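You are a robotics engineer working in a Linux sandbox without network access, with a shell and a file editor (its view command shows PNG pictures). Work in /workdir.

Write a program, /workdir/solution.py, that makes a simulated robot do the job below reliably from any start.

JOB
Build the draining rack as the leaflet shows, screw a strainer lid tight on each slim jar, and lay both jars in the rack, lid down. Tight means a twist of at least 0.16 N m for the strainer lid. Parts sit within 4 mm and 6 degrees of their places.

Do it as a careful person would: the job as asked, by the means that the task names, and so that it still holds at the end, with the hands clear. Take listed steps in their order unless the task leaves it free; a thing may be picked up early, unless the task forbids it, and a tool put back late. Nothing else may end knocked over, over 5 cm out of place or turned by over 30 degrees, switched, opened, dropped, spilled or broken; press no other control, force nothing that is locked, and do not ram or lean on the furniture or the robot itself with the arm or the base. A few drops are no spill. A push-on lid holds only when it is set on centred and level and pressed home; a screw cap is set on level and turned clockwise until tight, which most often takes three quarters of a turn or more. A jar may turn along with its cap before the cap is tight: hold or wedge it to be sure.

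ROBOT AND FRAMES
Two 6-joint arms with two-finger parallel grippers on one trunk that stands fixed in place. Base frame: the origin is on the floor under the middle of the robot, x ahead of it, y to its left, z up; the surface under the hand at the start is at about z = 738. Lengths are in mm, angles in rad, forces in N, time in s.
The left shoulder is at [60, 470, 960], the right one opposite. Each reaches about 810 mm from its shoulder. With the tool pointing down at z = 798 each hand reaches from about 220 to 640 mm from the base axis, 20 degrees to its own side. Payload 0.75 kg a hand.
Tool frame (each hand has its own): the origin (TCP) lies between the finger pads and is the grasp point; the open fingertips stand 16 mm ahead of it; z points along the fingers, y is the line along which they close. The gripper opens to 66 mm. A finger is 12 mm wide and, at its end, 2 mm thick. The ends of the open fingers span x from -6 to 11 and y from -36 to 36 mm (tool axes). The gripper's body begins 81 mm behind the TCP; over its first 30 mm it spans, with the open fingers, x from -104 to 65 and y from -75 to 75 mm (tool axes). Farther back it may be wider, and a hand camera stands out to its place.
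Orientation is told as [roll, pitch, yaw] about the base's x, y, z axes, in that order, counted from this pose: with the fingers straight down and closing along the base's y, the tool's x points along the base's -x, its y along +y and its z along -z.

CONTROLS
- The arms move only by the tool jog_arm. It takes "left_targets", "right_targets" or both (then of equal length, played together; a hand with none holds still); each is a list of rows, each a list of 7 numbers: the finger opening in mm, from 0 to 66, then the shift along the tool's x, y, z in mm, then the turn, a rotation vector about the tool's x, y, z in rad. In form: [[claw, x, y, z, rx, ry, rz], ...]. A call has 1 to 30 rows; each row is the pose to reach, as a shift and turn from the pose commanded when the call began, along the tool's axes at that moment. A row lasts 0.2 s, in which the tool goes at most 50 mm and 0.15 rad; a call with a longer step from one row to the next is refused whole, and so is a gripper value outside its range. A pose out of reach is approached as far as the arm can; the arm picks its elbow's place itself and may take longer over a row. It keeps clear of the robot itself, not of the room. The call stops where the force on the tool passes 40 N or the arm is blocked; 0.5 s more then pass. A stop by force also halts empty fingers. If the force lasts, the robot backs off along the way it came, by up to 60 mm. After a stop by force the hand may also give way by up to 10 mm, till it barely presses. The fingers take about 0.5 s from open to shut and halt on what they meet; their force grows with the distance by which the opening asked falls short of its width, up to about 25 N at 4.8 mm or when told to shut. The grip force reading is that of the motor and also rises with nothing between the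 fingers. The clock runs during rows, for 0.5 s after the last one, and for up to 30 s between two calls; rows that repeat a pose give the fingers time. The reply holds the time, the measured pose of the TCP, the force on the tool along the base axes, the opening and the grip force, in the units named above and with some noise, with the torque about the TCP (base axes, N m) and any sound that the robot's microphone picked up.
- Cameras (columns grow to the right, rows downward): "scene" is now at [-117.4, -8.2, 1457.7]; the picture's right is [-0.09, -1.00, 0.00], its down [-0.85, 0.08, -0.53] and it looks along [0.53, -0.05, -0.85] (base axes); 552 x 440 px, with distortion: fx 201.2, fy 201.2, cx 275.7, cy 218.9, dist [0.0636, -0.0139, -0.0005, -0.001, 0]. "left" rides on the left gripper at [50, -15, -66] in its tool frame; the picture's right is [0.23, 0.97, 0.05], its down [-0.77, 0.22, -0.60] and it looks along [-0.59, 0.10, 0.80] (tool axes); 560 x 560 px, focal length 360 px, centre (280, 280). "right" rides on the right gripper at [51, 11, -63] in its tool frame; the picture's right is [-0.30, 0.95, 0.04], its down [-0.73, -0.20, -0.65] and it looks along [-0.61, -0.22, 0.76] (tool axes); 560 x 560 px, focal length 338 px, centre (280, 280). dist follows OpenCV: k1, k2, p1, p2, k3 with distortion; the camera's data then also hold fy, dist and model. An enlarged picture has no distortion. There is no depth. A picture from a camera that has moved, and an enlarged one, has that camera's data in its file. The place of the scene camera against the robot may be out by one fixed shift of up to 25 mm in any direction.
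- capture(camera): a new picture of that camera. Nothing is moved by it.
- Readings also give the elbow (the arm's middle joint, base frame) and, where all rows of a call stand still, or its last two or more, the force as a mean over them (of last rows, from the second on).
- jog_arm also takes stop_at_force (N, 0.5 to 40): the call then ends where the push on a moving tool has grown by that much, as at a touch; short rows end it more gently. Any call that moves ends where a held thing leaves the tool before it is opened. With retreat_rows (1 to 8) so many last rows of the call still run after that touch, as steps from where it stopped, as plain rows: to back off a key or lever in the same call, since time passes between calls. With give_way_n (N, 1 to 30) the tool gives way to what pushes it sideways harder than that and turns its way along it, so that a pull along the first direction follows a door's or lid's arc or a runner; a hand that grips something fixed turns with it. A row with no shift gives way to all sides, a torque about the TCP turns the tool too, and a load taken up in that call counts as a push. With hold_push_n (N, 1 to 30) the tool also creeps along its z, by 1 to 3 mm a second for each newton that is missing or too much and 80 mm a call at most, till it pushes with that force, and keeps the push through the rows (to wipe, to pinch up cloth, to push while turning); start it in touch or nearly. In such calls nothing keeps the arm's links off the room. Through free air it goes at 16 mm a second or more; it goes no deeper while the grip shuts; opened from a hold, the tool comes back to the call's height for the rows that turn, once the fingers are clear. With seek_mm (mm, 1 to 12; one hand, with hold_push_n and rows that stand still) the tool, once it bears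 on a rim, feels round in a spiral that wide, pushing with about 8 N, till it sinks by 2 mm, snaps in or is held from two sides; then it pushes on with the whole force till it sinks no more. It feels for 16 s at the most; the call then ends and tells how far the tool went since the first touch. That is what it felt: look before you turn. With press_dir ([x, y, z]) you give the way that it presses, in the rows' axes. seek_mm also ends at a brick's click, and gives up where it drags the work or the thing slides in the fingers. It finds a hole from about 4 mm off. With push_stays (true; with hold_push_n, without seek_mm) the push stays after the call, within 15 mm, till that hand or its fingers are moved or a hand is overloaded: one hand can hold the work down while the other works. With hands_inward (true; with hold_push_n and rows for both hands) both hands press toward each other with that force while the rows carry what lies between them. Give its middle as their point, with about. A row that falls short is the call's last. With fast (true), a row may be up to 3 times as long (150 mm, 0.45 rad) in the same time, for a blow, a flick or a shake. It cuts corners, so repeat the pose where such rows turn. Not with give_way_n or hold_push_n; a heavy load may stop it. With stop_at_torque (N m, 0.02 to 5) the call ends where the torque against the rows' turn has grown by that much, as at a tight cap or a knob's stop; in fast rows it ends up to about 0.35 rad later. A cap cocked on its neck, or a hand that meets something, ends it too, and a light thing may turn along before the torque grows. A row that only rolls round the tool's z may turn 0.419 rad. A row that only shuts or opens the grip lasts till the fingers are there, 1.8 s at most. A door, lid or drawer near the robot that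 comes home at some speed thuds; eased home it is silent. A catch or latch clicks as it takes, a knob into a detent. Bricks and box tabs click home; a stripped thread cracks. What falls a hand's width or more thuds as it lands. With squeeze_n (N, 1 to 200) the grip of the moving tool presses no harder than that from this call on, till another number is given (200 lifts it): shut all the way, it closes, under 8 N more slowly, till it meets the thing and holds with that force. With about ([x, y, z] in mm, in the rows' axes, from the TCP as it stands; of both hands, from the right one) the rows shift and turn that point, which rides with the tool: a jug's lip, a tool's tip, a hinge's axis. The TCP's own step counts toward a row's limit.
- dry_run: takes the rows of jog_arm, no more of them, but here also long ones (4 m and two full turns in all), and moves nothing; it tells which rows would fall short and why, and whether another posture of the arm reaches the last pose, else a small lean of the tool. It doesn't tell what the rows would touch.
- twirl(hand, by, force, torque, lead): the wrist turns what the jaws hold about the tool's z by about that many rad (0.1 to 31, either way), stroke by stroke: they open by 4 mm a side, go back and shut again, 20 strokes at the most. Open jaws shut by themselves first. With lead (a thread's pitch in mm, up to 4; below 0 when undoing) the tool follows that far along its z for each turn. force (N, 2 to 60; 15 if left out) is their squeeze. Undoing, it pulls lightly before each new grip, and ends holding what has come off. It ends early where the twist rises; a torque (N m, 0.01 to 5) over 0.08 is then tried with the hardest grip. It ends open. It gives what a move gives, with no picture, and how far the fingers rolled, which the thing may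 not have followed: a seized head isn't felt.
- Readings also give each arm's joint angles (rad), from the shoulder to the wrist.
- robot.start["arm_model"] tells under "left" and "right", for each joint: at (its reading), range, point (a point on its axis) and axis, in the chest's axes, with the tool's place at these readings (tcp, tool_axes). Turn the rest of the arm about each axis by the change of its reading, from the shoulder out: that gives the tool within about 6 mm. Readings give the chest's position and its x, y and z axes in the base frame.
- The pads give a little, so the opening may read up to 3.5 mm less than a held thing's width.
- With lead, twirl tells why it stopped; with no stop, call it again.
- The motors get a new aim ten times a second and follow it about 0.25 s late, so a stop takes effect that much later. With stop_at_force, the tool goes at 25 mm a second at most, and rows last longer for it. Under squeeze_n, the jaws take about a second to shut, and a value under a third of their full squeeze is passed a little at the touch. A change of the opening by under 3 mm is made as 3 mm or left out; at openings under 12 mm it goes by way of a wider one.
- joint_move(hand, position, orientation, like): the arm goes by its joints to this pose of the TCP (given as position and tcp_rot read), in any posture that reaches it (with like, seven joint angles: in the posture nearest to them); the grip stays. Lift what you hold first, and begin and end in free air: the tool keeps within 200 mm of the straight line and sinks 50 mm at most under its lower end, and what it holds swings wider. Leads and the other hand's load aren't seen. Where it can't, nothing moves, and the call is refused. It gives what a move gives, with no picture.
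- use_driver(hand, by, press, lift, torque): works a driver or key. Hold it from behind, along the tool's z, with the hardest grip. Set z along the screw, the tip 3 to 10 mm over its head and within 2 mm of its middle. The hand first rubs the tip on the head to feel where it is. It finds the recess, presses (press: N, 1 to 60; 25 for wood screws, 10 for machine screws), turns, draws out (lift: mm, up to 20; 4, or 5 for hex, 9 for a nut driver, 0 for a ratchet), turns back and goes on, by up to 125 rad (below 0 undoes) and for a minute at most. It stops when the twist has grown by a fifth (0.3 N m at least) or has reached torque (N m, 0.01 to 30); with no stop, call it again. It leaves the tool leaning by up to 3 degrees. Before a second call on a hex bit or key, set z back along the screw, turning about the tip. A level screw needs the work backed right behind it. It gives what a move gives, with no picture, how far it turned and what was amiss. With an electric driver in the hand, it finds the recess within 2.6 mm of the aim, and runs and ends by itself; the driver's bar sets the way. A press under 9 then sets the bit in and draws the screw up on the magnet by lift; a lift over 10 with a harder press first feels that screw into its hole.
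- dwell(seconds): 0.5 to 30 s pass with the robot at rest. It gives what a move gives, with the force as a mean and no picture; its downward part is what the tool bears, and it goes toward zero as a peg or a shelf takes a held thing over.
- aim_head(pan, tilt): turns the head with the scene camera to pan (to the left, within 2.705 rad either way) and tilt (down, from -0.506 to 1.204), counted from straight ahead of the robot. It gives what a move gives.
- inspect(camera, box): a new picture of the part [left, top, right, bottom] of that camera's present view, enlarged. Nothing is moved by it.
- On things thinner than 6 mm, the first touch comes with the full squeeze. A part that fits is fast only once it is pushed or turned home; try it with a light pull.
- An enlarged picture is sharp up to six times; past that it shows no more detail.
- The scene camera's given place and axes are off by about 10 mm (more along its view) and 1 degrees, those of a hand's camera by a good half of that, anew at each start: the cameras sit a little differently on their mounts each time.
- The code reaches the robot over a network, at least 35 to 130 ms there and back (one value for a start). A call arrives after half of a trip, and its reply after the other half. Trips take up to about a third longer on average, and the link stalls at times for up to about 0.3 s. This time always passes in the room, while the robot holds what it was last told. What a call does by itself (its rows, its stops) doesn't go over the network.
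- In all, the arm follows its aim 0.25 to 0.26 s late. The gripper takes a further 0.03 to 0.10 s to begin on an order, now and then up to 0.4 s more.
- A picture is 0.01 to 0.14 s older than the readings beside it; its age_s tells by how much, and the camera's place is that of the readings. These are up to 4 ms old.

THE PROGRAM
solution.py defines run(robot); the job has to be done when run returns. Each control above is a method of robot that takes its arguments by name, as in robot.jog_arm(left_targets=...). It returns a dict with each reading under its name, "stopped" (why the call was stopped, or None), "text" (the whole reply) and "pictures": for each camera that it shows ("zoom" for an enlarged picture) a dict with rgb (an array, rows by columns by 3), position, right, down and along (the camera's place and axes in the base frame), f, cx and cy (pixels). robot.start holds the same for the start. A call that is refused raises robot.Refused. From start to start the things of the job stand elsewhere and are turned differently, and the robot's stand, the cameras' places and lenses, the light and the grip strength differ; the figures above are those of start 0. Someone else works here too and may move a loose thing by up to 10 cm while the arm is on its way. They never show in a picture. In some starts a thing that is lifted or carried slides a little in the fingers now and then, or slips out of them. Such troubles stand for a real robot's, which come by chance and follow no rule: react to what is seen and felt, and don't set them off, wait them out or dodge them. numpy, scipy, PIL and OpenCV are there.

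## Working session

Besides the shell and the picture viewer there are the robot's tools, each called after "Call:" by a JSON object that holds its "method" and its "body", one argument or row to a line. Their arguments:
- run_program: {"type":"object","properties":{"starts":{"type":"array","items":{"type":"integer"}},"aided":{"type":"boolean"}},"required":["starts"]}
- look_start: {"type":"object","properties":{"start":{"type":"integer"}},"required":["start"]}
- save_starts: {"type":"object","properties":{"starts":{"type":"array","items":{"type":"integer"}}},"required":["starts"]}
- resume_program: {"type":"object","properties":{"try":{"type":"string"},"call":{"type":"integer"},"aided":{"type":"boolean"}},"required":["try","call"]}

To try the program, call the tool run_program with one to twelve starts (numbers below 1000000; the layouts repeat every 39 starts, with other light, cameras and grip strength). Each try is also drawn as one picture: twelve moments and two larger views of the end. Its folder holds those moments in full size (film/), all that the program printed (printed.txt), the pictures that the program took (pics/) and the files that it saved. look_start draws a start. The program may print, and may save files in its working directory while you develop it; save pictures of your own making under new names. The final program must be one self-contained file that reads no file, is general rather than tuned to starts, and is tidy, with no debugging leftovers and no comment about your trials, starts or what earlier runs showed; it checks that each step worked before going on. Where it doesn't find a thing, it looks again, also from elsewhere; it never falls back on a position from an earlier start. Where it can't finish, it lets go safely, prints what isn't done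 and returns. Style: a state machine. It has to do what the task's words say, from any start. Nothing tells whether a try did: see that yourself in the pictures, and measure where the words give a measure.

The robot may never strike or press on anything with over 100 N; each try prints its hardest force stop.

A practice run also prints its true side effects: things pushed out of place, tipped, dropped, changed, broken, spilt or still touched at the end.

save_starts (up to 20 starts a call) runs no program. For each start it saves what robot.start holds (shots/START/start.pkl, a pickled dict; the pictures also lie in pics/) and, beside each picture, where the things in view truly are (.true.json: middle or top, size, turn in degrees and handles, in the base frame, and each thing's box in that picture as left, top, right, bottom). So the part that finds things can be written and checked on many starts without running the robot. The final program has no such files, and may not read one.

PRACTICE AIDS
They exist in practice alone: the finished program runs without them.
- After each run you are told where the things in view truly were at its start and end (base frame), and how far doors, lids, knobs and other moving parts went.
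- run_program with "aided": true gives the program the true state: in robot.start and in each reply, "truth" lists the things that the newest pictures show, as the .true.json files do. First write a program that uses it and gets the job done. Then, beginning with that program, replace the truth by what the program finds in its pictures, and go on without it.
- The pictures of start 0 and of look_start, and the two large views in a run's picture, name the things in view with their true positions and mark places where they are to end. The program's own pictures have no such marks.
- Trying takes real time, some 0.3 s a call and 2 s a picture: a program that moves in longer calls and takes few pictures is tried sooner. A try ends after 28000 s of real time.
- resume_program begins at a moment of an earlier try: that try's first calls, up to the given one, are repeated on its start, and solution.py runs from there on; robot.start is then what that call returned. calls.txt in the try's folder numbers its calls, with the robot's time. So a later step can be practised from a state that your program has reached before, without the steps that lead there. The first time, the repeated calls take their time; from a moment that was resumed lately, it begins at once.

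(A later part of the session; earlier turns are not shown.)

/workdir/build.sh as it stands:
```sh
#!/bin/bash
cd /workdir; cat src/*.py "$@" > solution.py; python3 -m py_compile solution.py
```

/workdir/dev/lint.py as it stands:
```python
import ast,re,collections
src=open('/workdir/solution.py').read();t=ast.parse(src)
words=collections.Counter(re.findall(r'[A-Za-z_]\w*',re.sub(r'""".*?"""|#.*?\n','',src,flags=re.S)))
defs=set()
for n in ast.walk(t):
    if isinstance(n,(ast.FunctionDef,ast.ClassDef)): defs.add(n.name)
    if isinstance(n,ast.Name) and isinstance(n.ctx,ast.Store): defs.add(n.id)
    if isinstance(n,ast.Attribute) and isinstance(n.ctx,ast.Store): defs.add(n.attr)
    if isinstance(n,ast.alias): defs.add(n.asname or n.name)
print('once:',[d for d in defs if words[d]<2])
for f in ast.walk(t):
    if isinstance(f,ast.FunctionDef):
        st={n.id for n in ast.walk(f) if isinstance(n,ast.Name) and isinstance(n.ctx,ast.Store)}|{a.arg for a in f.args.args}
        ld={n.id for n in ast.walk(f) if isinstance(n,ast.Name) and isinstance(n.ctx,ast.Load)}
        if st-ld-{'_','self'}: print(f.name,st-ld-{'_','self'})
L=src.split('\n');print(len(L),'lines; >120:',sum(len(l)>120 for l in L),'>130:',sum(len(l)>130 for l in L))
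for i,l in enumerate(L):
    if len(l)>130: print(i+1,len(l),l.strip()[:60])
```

View /tmp/m.png

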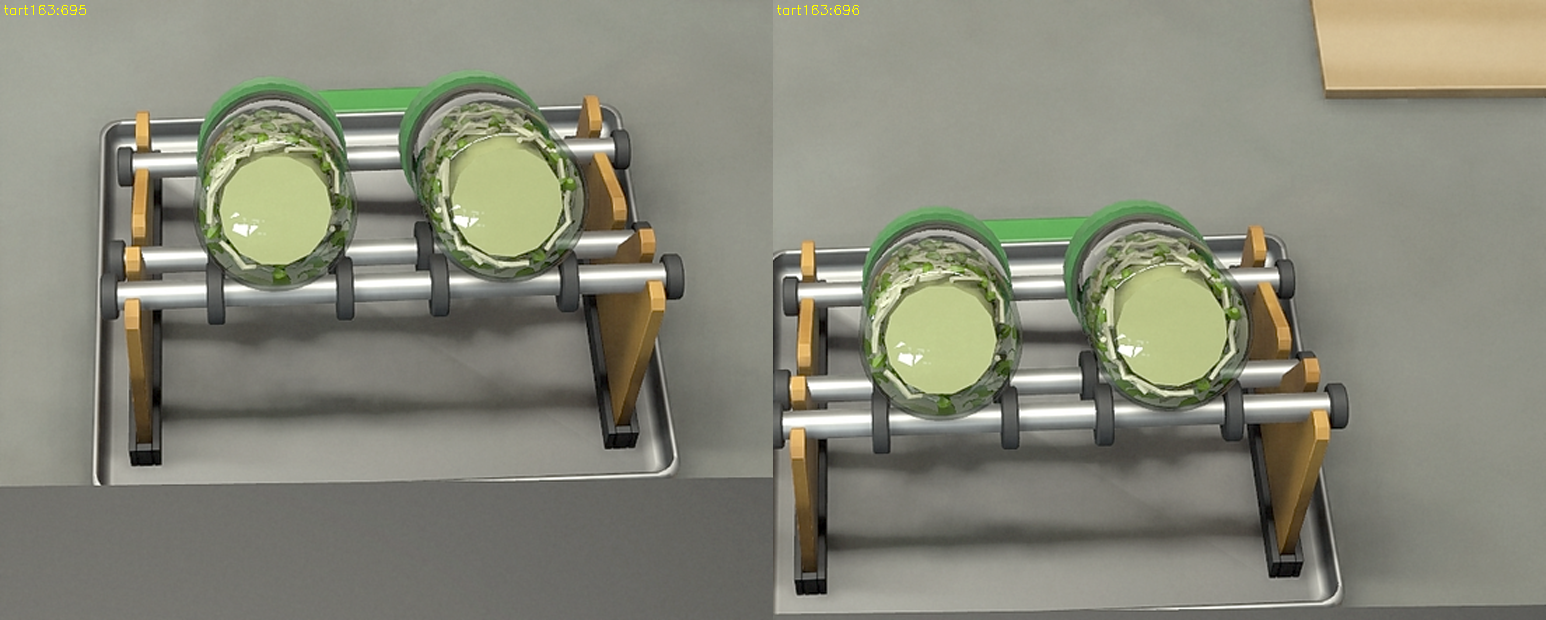

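Call:
{"method": "run_program", "body": {
  "starts": [168,169,170,171,172,173,174,175,176,177,178,179],
  "aided": true
}}

```text
start 168: the program ran to its end; ended at 1063 s after 738 calls; force stops 0; side effects: none; picture: runs/047_start168/film.png
truly, at the start (base frame, mm): rack base middle [473.0, -63.0, 756.0], turned -106.0 degrees; rack rail middle [473.0, 195.0, 773.0], turned 1.0 degrees; rack rail middle [528.0, 196.0, 773.0], turned 13.0 degrees; rack rail middle [583.0, 197.0, 773.0], turned 1.0 degrees; rack side middle [465.0, -392.0, 805.0], turned 78.0 degrees; slim jar middle [501.0, -255.0, 808.0], turned 29.0 degrees; rack side middle [445.0, -456.0, 805.0], turned 82.0 degrees; slim jar middle [491.0, -340.0, 808.0], turned -95.0 degrees; strainer lid middle [429.0, -258.0, 762.0], turned 123.0 degrees; strainer lid middle [415.0, -336.0, 762.0], turned 46.0 degrees; rail board middle [528.0, 196.0, 760.0], turned -89.0 degrees; jar board middle [460.0, -342.0, 757.0], turned -98.0 degrees; rack leaflet middle [780.0, -39.0, 879.0], turned -87.0 degrees
truly, at the end (base frame, mm): rack base middle [282.0, -56.0, 756.0], turned 92.0 degrees; rack rail middle [264.0, -58.0, 809.0], turned 2.0 degrees; rack rail middle [317.0, -57.0, 792.0], turned 2.0 degrees; rack rail middle [229.0, -56.0, 845.0], turned 2.0 degrees; rack side middle [272.0, 33.0, 803.0], turned 92.0 degrees; slim jar middle [272.0, -18.0, 846.0], turned 75.0 degrees; rack side middle [279.0, -146.0, 803.0], turned 92.0 degrees; slim jar middle [275.0, -96.0, 846.0], turned 38.0 degrees; strainer lid middle [310.0, -94.0, 811.0], turned 92.0 degrees; strainer lid middle [307.0, -17.0, 811.0], turned -25.0 degrees; jar board middle [460.0, -342.0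, 757.0], turned -98.0 degrees; rail board middle [533.0, 196.0, 760.0], turned -89.0 degrees
The rack is built, and both jars lie in it with their lids tight.

start 169: the program ran to its end; ended at 1151 s after 744 calls; force stops 0; side effects: none; picture: runs/047_start169/film.png
truly, at the start (base frame, mm): rack base middle [566.0, -12.0, 760.0], turned -97.0 degrees; rack rail middle [534.0, 315.0, 777.0], turned 159.0 degrees; rack rail middle [586.0, 296.0, 777.0], turned -21.0 degrees; rack rail middle [637.0, 276.0, 777.0], turned -21.0 degrees; rack side middle [580.0, -354.0, 809.0], turned 85.0 degrees; slim jar middle [616.0, -180.0, 812.0], turned 38.0 degrees; rack side middle [576.0, -399.0, 809.0], turned 85.0 degrees; slim jar middle [638.0, -309.0, 812.0], turned 33.0 degrees; strainer lid middle [537.0, -210.0, 766.0], turned -171.0 degrees; strainer lid middle [538.0, -301.0, 766.0], turned 23.0 degrees; jar board middle [586.0, -284.0, 761.0], turned -95.0 degrees
truly, at the end (base frame, mm): rack base middle [295.0, -62.0, 760.0], turned 89.0 degrees; rack rail middle [330.0, -62.0, 796.0], turned -1.0 degrees; rack rail middle [277.0, -63.0, 813.0], turned -1.0 degrees; rack rail middle [241.0, -62.0, 849.0], turned -1.0 degrees; rack side middle [290.0, 28.0, 807.0], turned 89.0 degrees; slim jar middle [287.0, -24.0, 850.0], turned -109.0 degrees; rack side middle [287.0, -152.0, 807.0], turned 89.0 degrees; slim jar middle [286.0, -101.0, 850.0], turned -121.0 degrees; strainer lid middle [322.0, -24.0, 815.0], turned 32.0 degrees; strainer lid middle [321.0, -102.0, 815.0], turned -174.0 degrees; rail board middle [585.0, 296.0, 764.0], turned -111.0 degrees; jar board middle [586.0, -284.0, 761.0], turned -95.0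 degrees
lay_jar: stopped in row 6 (left hand): the held thing left the tool; the commanded pose is now the measured one
The rack is built, and both jars lie in it with their lids tight.

start 170: the program ran to its end; ended at 969 s after 688 calls; force stops 0; side effects: none; picture: runs/047_start170/film.png
truly, at the start (base frame, mm): rack base middle [564.0, -39.0, 743.0], turned -86.0 degrees; rack rail middle [508.0, 217.0, 760.0], turned 13.0 degrees; rack rail middle [562.0, 229.0, 760.0], turned 13.0 degrees; rack rail middle [616.0, 241.0, 760.0], turned 13.0 degrees; rack side middle [595.0, -375.0, 792.0], turned 92.0 degrees; slim jar middle [629.0, -232.0, 795.0], turned -28.0 degrees; rack side middle [590.0, -434.0, 792.0], turned 89.0 degrees; slim jar middle [651.0, -325.0, 795.0], turned -126.0 degrees; strainer lid middle [525.0, -218.0, 749.0], turned 20.0 degrees; strainer lid middle [531.0, -299.0, 749.0], turned -169.0 degrees; jar board middle [591.0, -319.0, 744.0], turned -91.0 degrees; rail board middle [561.0, 229.0, 747.0], turned -77.0 degrees
truly, at the end (base frame, mm): rack base middle [306.0, -58.0, 743.0], turned 91.0 degrees; rack rail middle [341.0, -56.0, 779.0], turned 1.0 degrees; rack rail middle [288.0, -55.0, 796.0], turned 1.0 degrees; rack rail middle [252.0, -55.0, 831.0], turned -179.0 degrees; rack side middle [300.0, -146.0, 790.0], turned 91.0 degrees; slim jar middle [297.0, -18.0, 833.0], turned 126.0 degrees; rack side middle [299.0, 34.0, 790.0], turned 91.0 degrees; slim jar middle [298.0, -96.0, 833.0], turned 71.0 degrees; strainer lid middle [333.0, -96.0, 797.0], turned -149.0 degrees; strainer lid middle [332.0, -18.0, 797.0], turned -150.0 degrees; jar board middle [591.0, -319.0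, 744.0], turned -91.0 degrees; rail board middle [566.0, 230.0, 747.0], turned -77.0 degrees
The rack is built, and both jars lie in it with their lids tight.

start 171: the program ran to its end; ended at 1147 s after 740 calls; force stops 0; side effects: none; picture: runs/047_start171/film.png
truly, at the start (base frame, mm): rack base middle [486.0, 24.0, 753.0], turned -79.0 degrees; rack rail middle [405.0, 312.0, 770.0], turned -2.0 degrees; rack rail middle [451.0, 311.0, 770.0], turned 4.0 degrees; rack rail middle [506.0, 315.0, 770.0], turned 4.0 degrees; rack side middle [541.0, -311.0, 802.0], turned 97.0 degrees; slim jar middle [576.0, -158.0, 805.0], turned -20.0 degrees; rack side middle [546.0, -355.0, 802.0], turned 97.0 degrees; slim jar middle [594.0, -232.0, 805.0], turned 66.0 degrees; strainer lid middle [476.0, -152.0, 759.0], turned -35.0 degrees; strainer lid middle [501.0, -238.0, 759.0], turned -170.0 degrees; jar board middle [533.0, -241.0, 754.0], turned -83.0 degrees; rail board middle [451.0, 311.0, 757.0], turned -86.0 degrees
truly, at the end (base frame, mm): rack base middle [292.0, -48.0, 753.0], turned 91.0 degrees; rack rail middle [328.0, -47.0, 789.0], turned 1.0 degrees; rack rail middle [239.0, -49.0, 842.0], turned 1.0 degrees; rack rail middle [274.0, -47.0, 806.0], turned 1.0 degrees; rack side middle [285.0, 42.0, 800.0], turned 91.0 degrees; slim jar middle [284.0, -8.0, 843.0], turned 112.0 degrees; rack side middle [287.0, -138.0, 800.0], turned 91.0 degrees; slim jar middle [285.0, -86.0, 843.0], turned -118.0 degrees; strainer lid middle [319.0, -8.0, 807.0], turned 59.0 degrees; strainer lid middle [320.0, -86.0, 808.0], turned 46.0 degrees; rail board middle [450.0, 311.0, 757.0], turned -86.0 degrees; jar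 board middle [533.0, -241.0, 754.0], turned -83.0 degrees
draw_base: the base is not where it was
The rack is built, and both jars lie in it with their lids tight.

start 172: the program ran to its end; ended at 1057 s after 717 calls; force stops 0; side effects: none; picture: runs/047_start172/film.png
truly, at the start (base frame, mm): rack base middle [492.0, 43.0, 742.0], turned 10.0 degrees; rack rail middle [492.0, 306.0, 759.0], turned 176.0 degrees; rack rail middle [547.0, 302.0, 759.0], turned -4.0 degrees; rack rail middle [615.0, 294.0, 754.0], turned 22.0 degrees; rack side middle [586.0, -302.0, 791.0], turned 104.0 degrees; slim jar middle [607.0, -113.0, 794.0], turned 105.0 degrees; rack side middle [604.0, -324.0, 791.0], turned 98.0 degrees; slim jar middle [645.0, -208.0, 794.0], turned 112.0 degrees; strainer lid middle [521.0, -127.0, 748.0], turned 72.0 degrees; strainer lid middle [527.0, -225.0, 748.0], turned -37.0 degrees; jar board middle [587.0, -210.0, 743.0], turned -82.0 degrees
truly, at the end (base frame, mm): rack base middle [294.0, -41.0, 742.0], turned 93.0 degrees; rack rail middle [329.0, -39.0, 778.0], turned 3.0 degrees; rack rail middle [276.0, -42.0, 795.0], turned 3.0 degrees; rack rail middle [241.0, -46.0, 830.0], turned 3.0 degrees; rack side middle [283.0, 48.0, 789.0], turned 93.0 degrees; slim jar middle [284.0, -2.0, 832.0], turned -6.0 degrees; rack side middle [292.0, -131.0, 789.0], turned 93.0 degrees; slim jar middle [287.0, -79.0, 832.0], turned -167.0 degrees; strainer lid middle [319.0, 0.0, 796.0], turned -66.0 degrees; strainer lid middle [322.0, -77.0, 796.0], turned -95.0 degrees; rail board middle [549.0, 302.0, 746.0], turned -94.0 degrees
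The rack is built, and both jars lie in it with their lids tight.

start 173: the program ran to its end; ended at 1002 s after 682 calls; force stops 0; side effects: none; picture: runs/047_start173/film.png
truly, at the start (base frame, mm): rack base middle [467.0, -41.0, 745.0], turned -105.0 degrees; rack rail middle [470.0, 236.0, 762.0], turned -13.0 degrees; rack rail middle [524.0, 224.0, 762.0], turned -13.0 degrees; rack rail middle [578.0, 212.0, 762.0], turned -13.0 degrees; rack side middle [461.0, -409.0, 795.0], turned 84.0 degrees; slim jar middle [517.0, -233.0, 797.0], turned 136.0 degrees; rack side middle [455.0, -446.0, 795.0], turned 76.0 degrees; slim jar middle [532.0, -349.0, 797.0], turned 121.0 degrees; strainer lid middle [433.0, -255.0, 751.0], turned 12.0 degrees; strainer lid middle [422.0, -361.0, 751.0], turned 151.0 degrees; jar board middle [469.0, -351.0, 746.0], turned -96.0 degrees; rail board middle [523.0, 225.0, 749.0], turned -103.0 degrees
truly, at the end (base frame, mm): rack base middle [293.0, -49.0, 745.0], turned 92.0 degrees; rack rail middle [328.0, -47.0, 782.0], turned 2.0 degrees; rack rail middle [275.0, -47.0, 799.0], turned 2.0 degrees; rack rail middle [240.0, -50.0, 834.0], turned 2.0 degrees; rack side middle [283.0, 42.0, 793.0], turned 92.0 degrees; slim jar middle [286.0, -87.0, 835.0], turned 178.0 degrees; rack side middle [290.0, -138.0, 793.0], turned 92.0 degrees; slim jar middle [283.0, -9.0, 835.0], turned -33.0 degrees; strainer lid middle [321.0, -86.0, 800.0], turned -110.0 degrees; strainer lid middle [318.0, -8.0, 800.0], turned -128.0 degrees; jar board middle [469.0, -351.0, 746.0], turned -96.0 degrees; rail board middle [525.0, 224.0, 749.0], turned -103.0 degrees
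The rack is built, and both jars lie in it with their lids tight.

start 174: the program ran to its end; ended at 979 s after 678 calls; force stops 0; side effects: none; picture: runs/047_start174/film.png
truly, at the start (base frame, mm): rack base middle [504.0, -10.0, 749.0], turned 20.0 degrees; rack rail middle [469.0, 283.0, 766.0], turned -21.0 degrees; rack rail middle [510.0, 269.0, 766.0], turned -14.0 degrees; rack rail middle [564.0, 256.0, 766.0], turned -14.0 degrees; rack side middle [472.0, -383.0, 799.0], turned 94.0 degrees; slim jar middle [495.0, -232.0, 801.0], turned -99.0 degrees; rack side middle [482.0, -417.0, 799.0], turned 96.0 degrees; slim jar middle [496.0, -331.0, 801.0], turned 8.0 degrees; strainer lid middle [414.0, -225.0, 755.0], turned -35.0 degrees; strainer lid middle [407.0, -310.0, 755.0], turned -46.0 degrees; jar board middle [467.0, -313.0, 750.0], turned -86.0 degrees; rail board middle [510.0, 269.0, 753.0], turned -104.0 degrees
truly, at the end (base frame, mm): rack base middle [301.0, -42.0, 749.0], turned 93.0 degrees; rack rail middle [337.0, -41.0, 786.0], turned 4.0 degrees; rack rail middle [283.0, -44.0, 803.0], turned 4.0 degrees; rack rail middle [248.0, -46.0, 838.0], turned 4.0 degrees; rack side middle [301.0, -132.0, 797.0], turned 94.0 degrees; slim jar middle [296.0, -82.0, 840.0], turned 54.0 degrees; rack side middle [289.0, 47.0, 797.0], turned 94.0 degrees; slim jar middle [291.0, -5.0, 840.0], turned 95.0 degrees; strainer lid middle [331.0, -79.0, 804.0], turned -84.0 degrees; strainer lid middle [326.0, -2.0, 804.0], turned 82.0 degrees; jar board middle [467.0, -313.0, 750.0], turned -86.0 degrees; rail board middle [511.0, 269.0, 753.0], turned -104.0 degrees
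The rack is built, and both jars lie in it with their lids tight.

start 175: the program ran to its end; ended at 1021 s after 676 calls; force stops 0; side effects: none; picture: runs/047_start175/film.png
truly, at the start (base frame, mm): rack base middle [521.0, -44.0, 750.0], turned -177.0 degrees; rack rail middle [476.0, 200.0, 767.0], turned -163.0 degrees; rack rail middle [528.0, 216.0, 767.0], turned 17.0 degrees; rack rail middle [581.0, 232.0, 767.0], turned -163.0 degrees; rack side middle [492.0, -415.0, 799.0], turned 85.0 degrees; slim jar middle [537.0, -233.0, 802.0], turned -125.0 degrees; rack side middle [496.0, -450.0, 799.0], turned 85.0 degrees; slim jar middle [542.0, -349.0, 802.0], turned -157.0 degrees; strainer lid middle [460.0, -262.0, 756.0], turned -45.0 degrees; strainer lid middle [450.0, -343.0, 756.0], turned -145.0 degrees; jar board middle [506.0, -336.0, 751.0], turned -95.0 degrees; rail board middle [528.0, 216.0, 754.0], turned -73.0 degrees
truly, at the end (base frame, mm): rack base middle [291.0, -50.0, 750.0], turned 89.0 degrees; rack rail middle [327.0, -52.0, 786.0], turned -1.0 degrees; rack rail middle [274.0, -52.0, 803.0], turned -1.0 degrees; rack rail middle [239.0, -50.0, 838.0], turned 179.0 degrees; rack side middle [287.0, 39.0, 797.0], turned 89.0 degrees; slim jar middle [284.0, -13.0, 840.0], turned -126.0 degrees; rack side middle [284.0, -140.0, 797.0], turned 89.0 degrees; slim jar middle [283.0, -89.0, 840.0], turned 97.0 degrees; strainer lid middle [318.0, -89.0, 804.0], turned -85.0 degrees; strainer lid middle [319.0, -13.0, 804.0], turned 154.0 degrees; jar board middle [506.0, -336.0, 751.0], turned -95.0 degrees; rail board middle [528.0, 216.0, 754.0], turned -73.0 degrees
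The rack is built, and both jars lie in it with their lids tight.

start 176: the program ran to its end; ended at 1020 s after 686 calls; force stops 0; side effects: none; picture: runs/047_start176/film.png
truly, at the start (base frame, mm): rack base middle [424.0, 26.0, 741.0], turned -172.0 degrees; rack rail middle [429.0, 307.0, 758.0], turned 0.0 degrees; rack rail middle [476.0, 308.0, 758.0], turned 6.0 degrees; rack rail middle [531.0, 313.0, 758.0], turned 6.0 degrees; rack side middle [521.0, -315.0, 791.0], turned 101.0 degrees; slim jar middle [517.0, -157.0, 793.0], turned 19.0 degrees; rack side middle [530.0, -359.0, 791.0], turned 101.0 degrees; slim jar middle [551.0, -219.0, 793.0], turned 138.0 degrees; strainer lid middle [445.0, -173.0, 747.0], turned -94.0 degrees; strainer lid middle [450.0, -260.0, 747.0], turned 49.0 degrees; jar board middle [508.0, -246.0, 742.0], turned -79.0 degrees; rail board middle [476.0, 308.0, 745.0], turned -84.0 degrees
truly, at the end (base frame, mm): rack base middle [285.0, -49.0, 741.0], turned 91.0 degrees; rack rail middle [321.0, -49.0, 777.0], turned 1.0 degrees; rack rail middle [233.0, -51.0, 830.0], turned 1.0 degrees; rack rail middle [268.0, -51.0, 794.0], turned 1.0 degrees; rack side middle [278.0, 41.0, 789.0], turned 91.0 degrees; slim jar middle [278.0, -89.0, 831.0], turned -81.0 degrees; rack side middle [281.0, -139.0, 789.0], turned 91.0 degrees; slim jar middle [277.0, -11.0, 831.0], turned -48.0 degrees; strainer lid middle [313.0, -89.0, 796.0], turned -36.0 degrees; strainer lid middle [312.0, -11.0, 796.0], turned -38.0 degrees; rail board middle [473.0, 308.0, 745.0], turned -84.0 degrees; jar board middle [508.0, -246.0, 742.0], turned -79.0 degrees
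The rack is built, and both jars lie in it with their lids tight.

start 177: the program ran to its end; ended at 1098 s after 776 calls; force stops 0; side effects: none; picture: runs/047_start177/film.png
truly, at the start (base frame, mm): rack base middle [551.0, 18.0, 756.0], turned -98.0 degrees; rack rail middle [492.0, 283.0, 773.0], turned -14.0 degrees; rack rail middle [547.0, 282.0, 773.0], turned -1.0 degrees; rack rail middle [602.0, 281.0, 773.0], turned -1.0 degrees; rack side middle [569.0, -328.0, 805.0], turned 85.0 degrees; slim jar middle [639.0, -168.0, 808.0], turned -17.0 degrees; rack side middle [559.0, -361.0, 805.0], turned 85.0 degrees; slim jar middle [621.0, -283.0, 808.0], turned -139.0 degrees; strainer lid middle [540.0, -140.0, 762.0], turned -17.0 degrees; strainer lid middle [512.0, -255.0, 762.0], turned -56.0 degrees; jar board middle [575.0, -258.0, 757.0], turned -95.0 degrees
truly, at the end (base frame, mm): rack base middle [294.0, -61.0, 756.0], turned 94.0 degrees; rack rail middle [330.0, -60.0, 792.0], turned 4.0 degrees; rack rail middle [276.0, -63.0, 809.0], turned 4.0 degrees; rack rail middle [241.0, -65.0, 844.0], turned 4.0 degrees; rack side middle [294.0, -152.0, 803.0], turned 94.0 degrees; slim jar middle [283.0, -22.0, 846.0], turned 114.0 degrees; rack side middle [282.0, 28.0, 803.0], turned 94.0 degrees; slim jar middle [288.0, -100.0, 846.0], turned 87.0 degrees; strainer lid middle [323.0, -97.0, 810.0], turned -102.0 degrees; strainer lid middle [318.0, -20.0, 810.0], turned 90.0 degrees; rail board middle [546.0, 282.0, 760.0], turned -91.0 degrees; jar board middle [575.0, -258.0, 757.0], turned -95.0 degrees
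draw_base: the base is not where it was
The rack is built, and both jars lie in it with their lids tight.

start 178: the program ran to its end; ended at 1185 s after 759 calls; force stops 0; side effects: none; picture: runs/047_start178/film.png
truly, at the start (base frame, mm): rack base middle [582.0, 7.0, 757.0], turned 148.0 degrees; rack rail middle [552.0, 288.0, 774.0], turned -20.0 degrees; rack rail middle [603.0, 269.0, 774.0], turned -20.0 degrees; rack rail middle [655.0, 251.0, 774.0], turned -20.0 degrees; rack side middle [580.0, -354.0, 807.0], turned 107.0 degrees; slim jar middle [561.0, -203.0, 809.0], turned 80.0 degrees; rack side middle [593.0, -383.0, 807.0], turned 106.0 degrees; slim jar middle [610.0, -301.0, 809.0], turned -99.0 degrees; strainer lid middle [490.0, -212.0, 763.0], turned -111.0 degrees; strainer lid middle [512.0, -312.0, 763.0], turned -124.0 degrees; jar board middle [560.0, -287.0, 758.0], turned -73.0 degrees; yellow t-shirt middle [549.0, 949.0, 749.0], its own corners (two of the hem, then the upper outer ends) [[318.0, 1116.0, 749.0], [316.0, 783.0, 750.0], [663.0, 696.0, 750.0], [665.0, 1200.0, 750.0]], the middle of its top edge [752.0, 948.0, 749.0], 100% lying open
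truly, at the end (base frame, mm): rack base middle [292.0, -45.0, 757.0], turned 91.0 degrees; rack rail middle [328.0, -45.0, 793.0], turned 1.0 degrees; rack rail middle [275.0, -45.0, 810.0], turned 1.0 degrees; rack rail middle [239.0, -46.0, 846.0], turned -179.0 degrees; rack side middle [288.0, -135.0, 805.0], turned 91.0 degrees; slim jar middle [285.0, -85.0, 847.0], turned -140.0 degrees; rack side middle [285.0, 45.0, 805.0], turned 91.0 degrees; slim jar middle [284.0, -5.0, 847.0], turned -153.0 degrees; strainer lid middle [320.0, -85.0, 812.0], turned -41.0 degrees; strainer lid middle [319.0, -5.0, 812.0], turned 125.0 degrees; jar board middle [560.0, -287.0, 758.0], turned -73.0 degrees
draw_base: the base is not where it was
The rack is built, and both jars lie in it with their lids tight.

start 179: the program ran to its end; ended at 1058 s after 706 calls; force stops 0; side effects: none; picture: runs/047_start179/film.png
truly, at the start (base frame, mm): rack base middle [540.0, 38.0, 748.0], turned -95.0 degrees; rack rail middle [445.0, 302.0, 765.0], turned 7.0 degrees; rack rail middle [500.0, 308.0, 765.0], turned 7.0 degrees; rack rail middle [554.0, 315.0, 765.0], turned 7.0 degrees; rack side middle [493.0, -346.0, 797.0], turned 77.0 degrees; slim jar middle [612.0, -187.0, 800.0], turned -138.0 degrees; rack side middle [502.0, -384.0, 797.0], turned 76.0 degrees; slim jar middle [586.0, -289.0, 800.0], turned -142.0 degrees; strainer lid middle [510.0, -187.0, 754.0], turned -100.0 degrees; strainer lid middle [483.0, -253.0, 754.0], turned -29.0 degrees; jar board middle [529.0, -272.0, 749.0], turned -104.0 degrees
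truly, at the end (base frame, mm): rack base middle [280.0, -51.0, 748.0], turned 95.0 degrees; rack rail middle [315.0, -49.0, 784.0], turned 5.0 degrees; rack rail middle [262.0, -54.0, 801.0], turned 5.0 degrees; rack rail middle [227.0, -56.0, 837.0], turned 5.0 degrees; rack side middle [266.0, 38.0, 795.0], turned 95.0 degrees; slim jar middle [268.0, -13.0, 838.0], turned -109.0 degrees; rack side middle [281.0, -141.0, 795.0], turned 95.0 degrees; slim jar middle [275.0, -91.0, 838.0], turned 93.0 degrees; strainer lid middle [310.0, -88.0, 803.0], turned -20.0 degrees; strainer lid middle [304.0, -10.0, 803.0], turned 67.0 degrees; rail board middle [499.0, 308.0, 752.0], turned -83.0 degrees; jar board middle [529.0, -272.0, 749.0], turned -104.0 degrees
The rack is built, and both jars lie in it with their lids tight.
```

```bash
cd /workdir && ./build.sh && python3 dev/lint.py && wc -l solution.py && df -h . | tail -1 && grep -n "truth\|harness\|open(" solution.py | head
```

```text
once: ['__len__']
top_grips {'place'}
rail_grips {'scene', 'arm'}
standing_grips {'scene'}
turning_grips {'scene'}
laying_grips {'scene'}
2580 lines; >120: 0 >130: 0
2579 solution.py
/dev/vda        252G   46G   36G  57% /
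```

```bash
cd /workdir && rm -rf runs/*/pics; df -h . | tail -1; cp solution.py /tmp/solution_final_candidate.py; md5sum solution.py; sed -n 1,60p solution.py
```

```text
/dev/vda        252G   43G   39G  53% /
68dfbc35ed060f4518cae0ed3a3ea32e  solution.py
from collections import Counter, namedtuple
from itertools import product, repeat

import cv2
import numpy as np
from scipy.sparse import csr_matrix
from scipy.sparse.csgraph import dijkstra
from scipy.spatial import ConvexHull
from scipy.spatial.transform import Rotation

# ---------------------------------------------------------------- geometry

EX, EY, EZ = np.eye(3)
DOWN = np.diag([-1.0, 1.0, -1.0])
DEG = np.pi / 180


def rot_x(a):
    c, s = np.cos(a), np.sin(a)
    return np.array([[1.0, 0, 0], [0, c, -s], [0, s, c]])


def rot_y(a):
    c, s = np.cos(a), np.sin(a)
    return np.array([[c, 0, s], [0, 1.0, 0], [-s, 0, c]])


def rot_z(a):
    c, s = np.cos(a), np.sin(a)
    return np.array([[c, -s, 0], [s, c, 0], [0, 0, 1.0]])


def turn(vector):
    return cv2.Rodrigues(np.array(vector, float))[0]


def turn_vector(R):
    return Rotation.from_matrix(R).as_rotvec()


def norm(v):
    return float(np.linalg.norm(v))


def unit(v):
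    return np.asarray(v, float) / max(norm(v), 1e-9)


def wrap(angle):
    return (angle + np.pi) % (2 * np.pi) - np.pi


def heading(v):
    return float(np.arctan2(v[1], v[0]))


def angle_between(a, b):
    return float(np.arccos(np.clip(unit(a) @ unit(b), -1, 1)))
```

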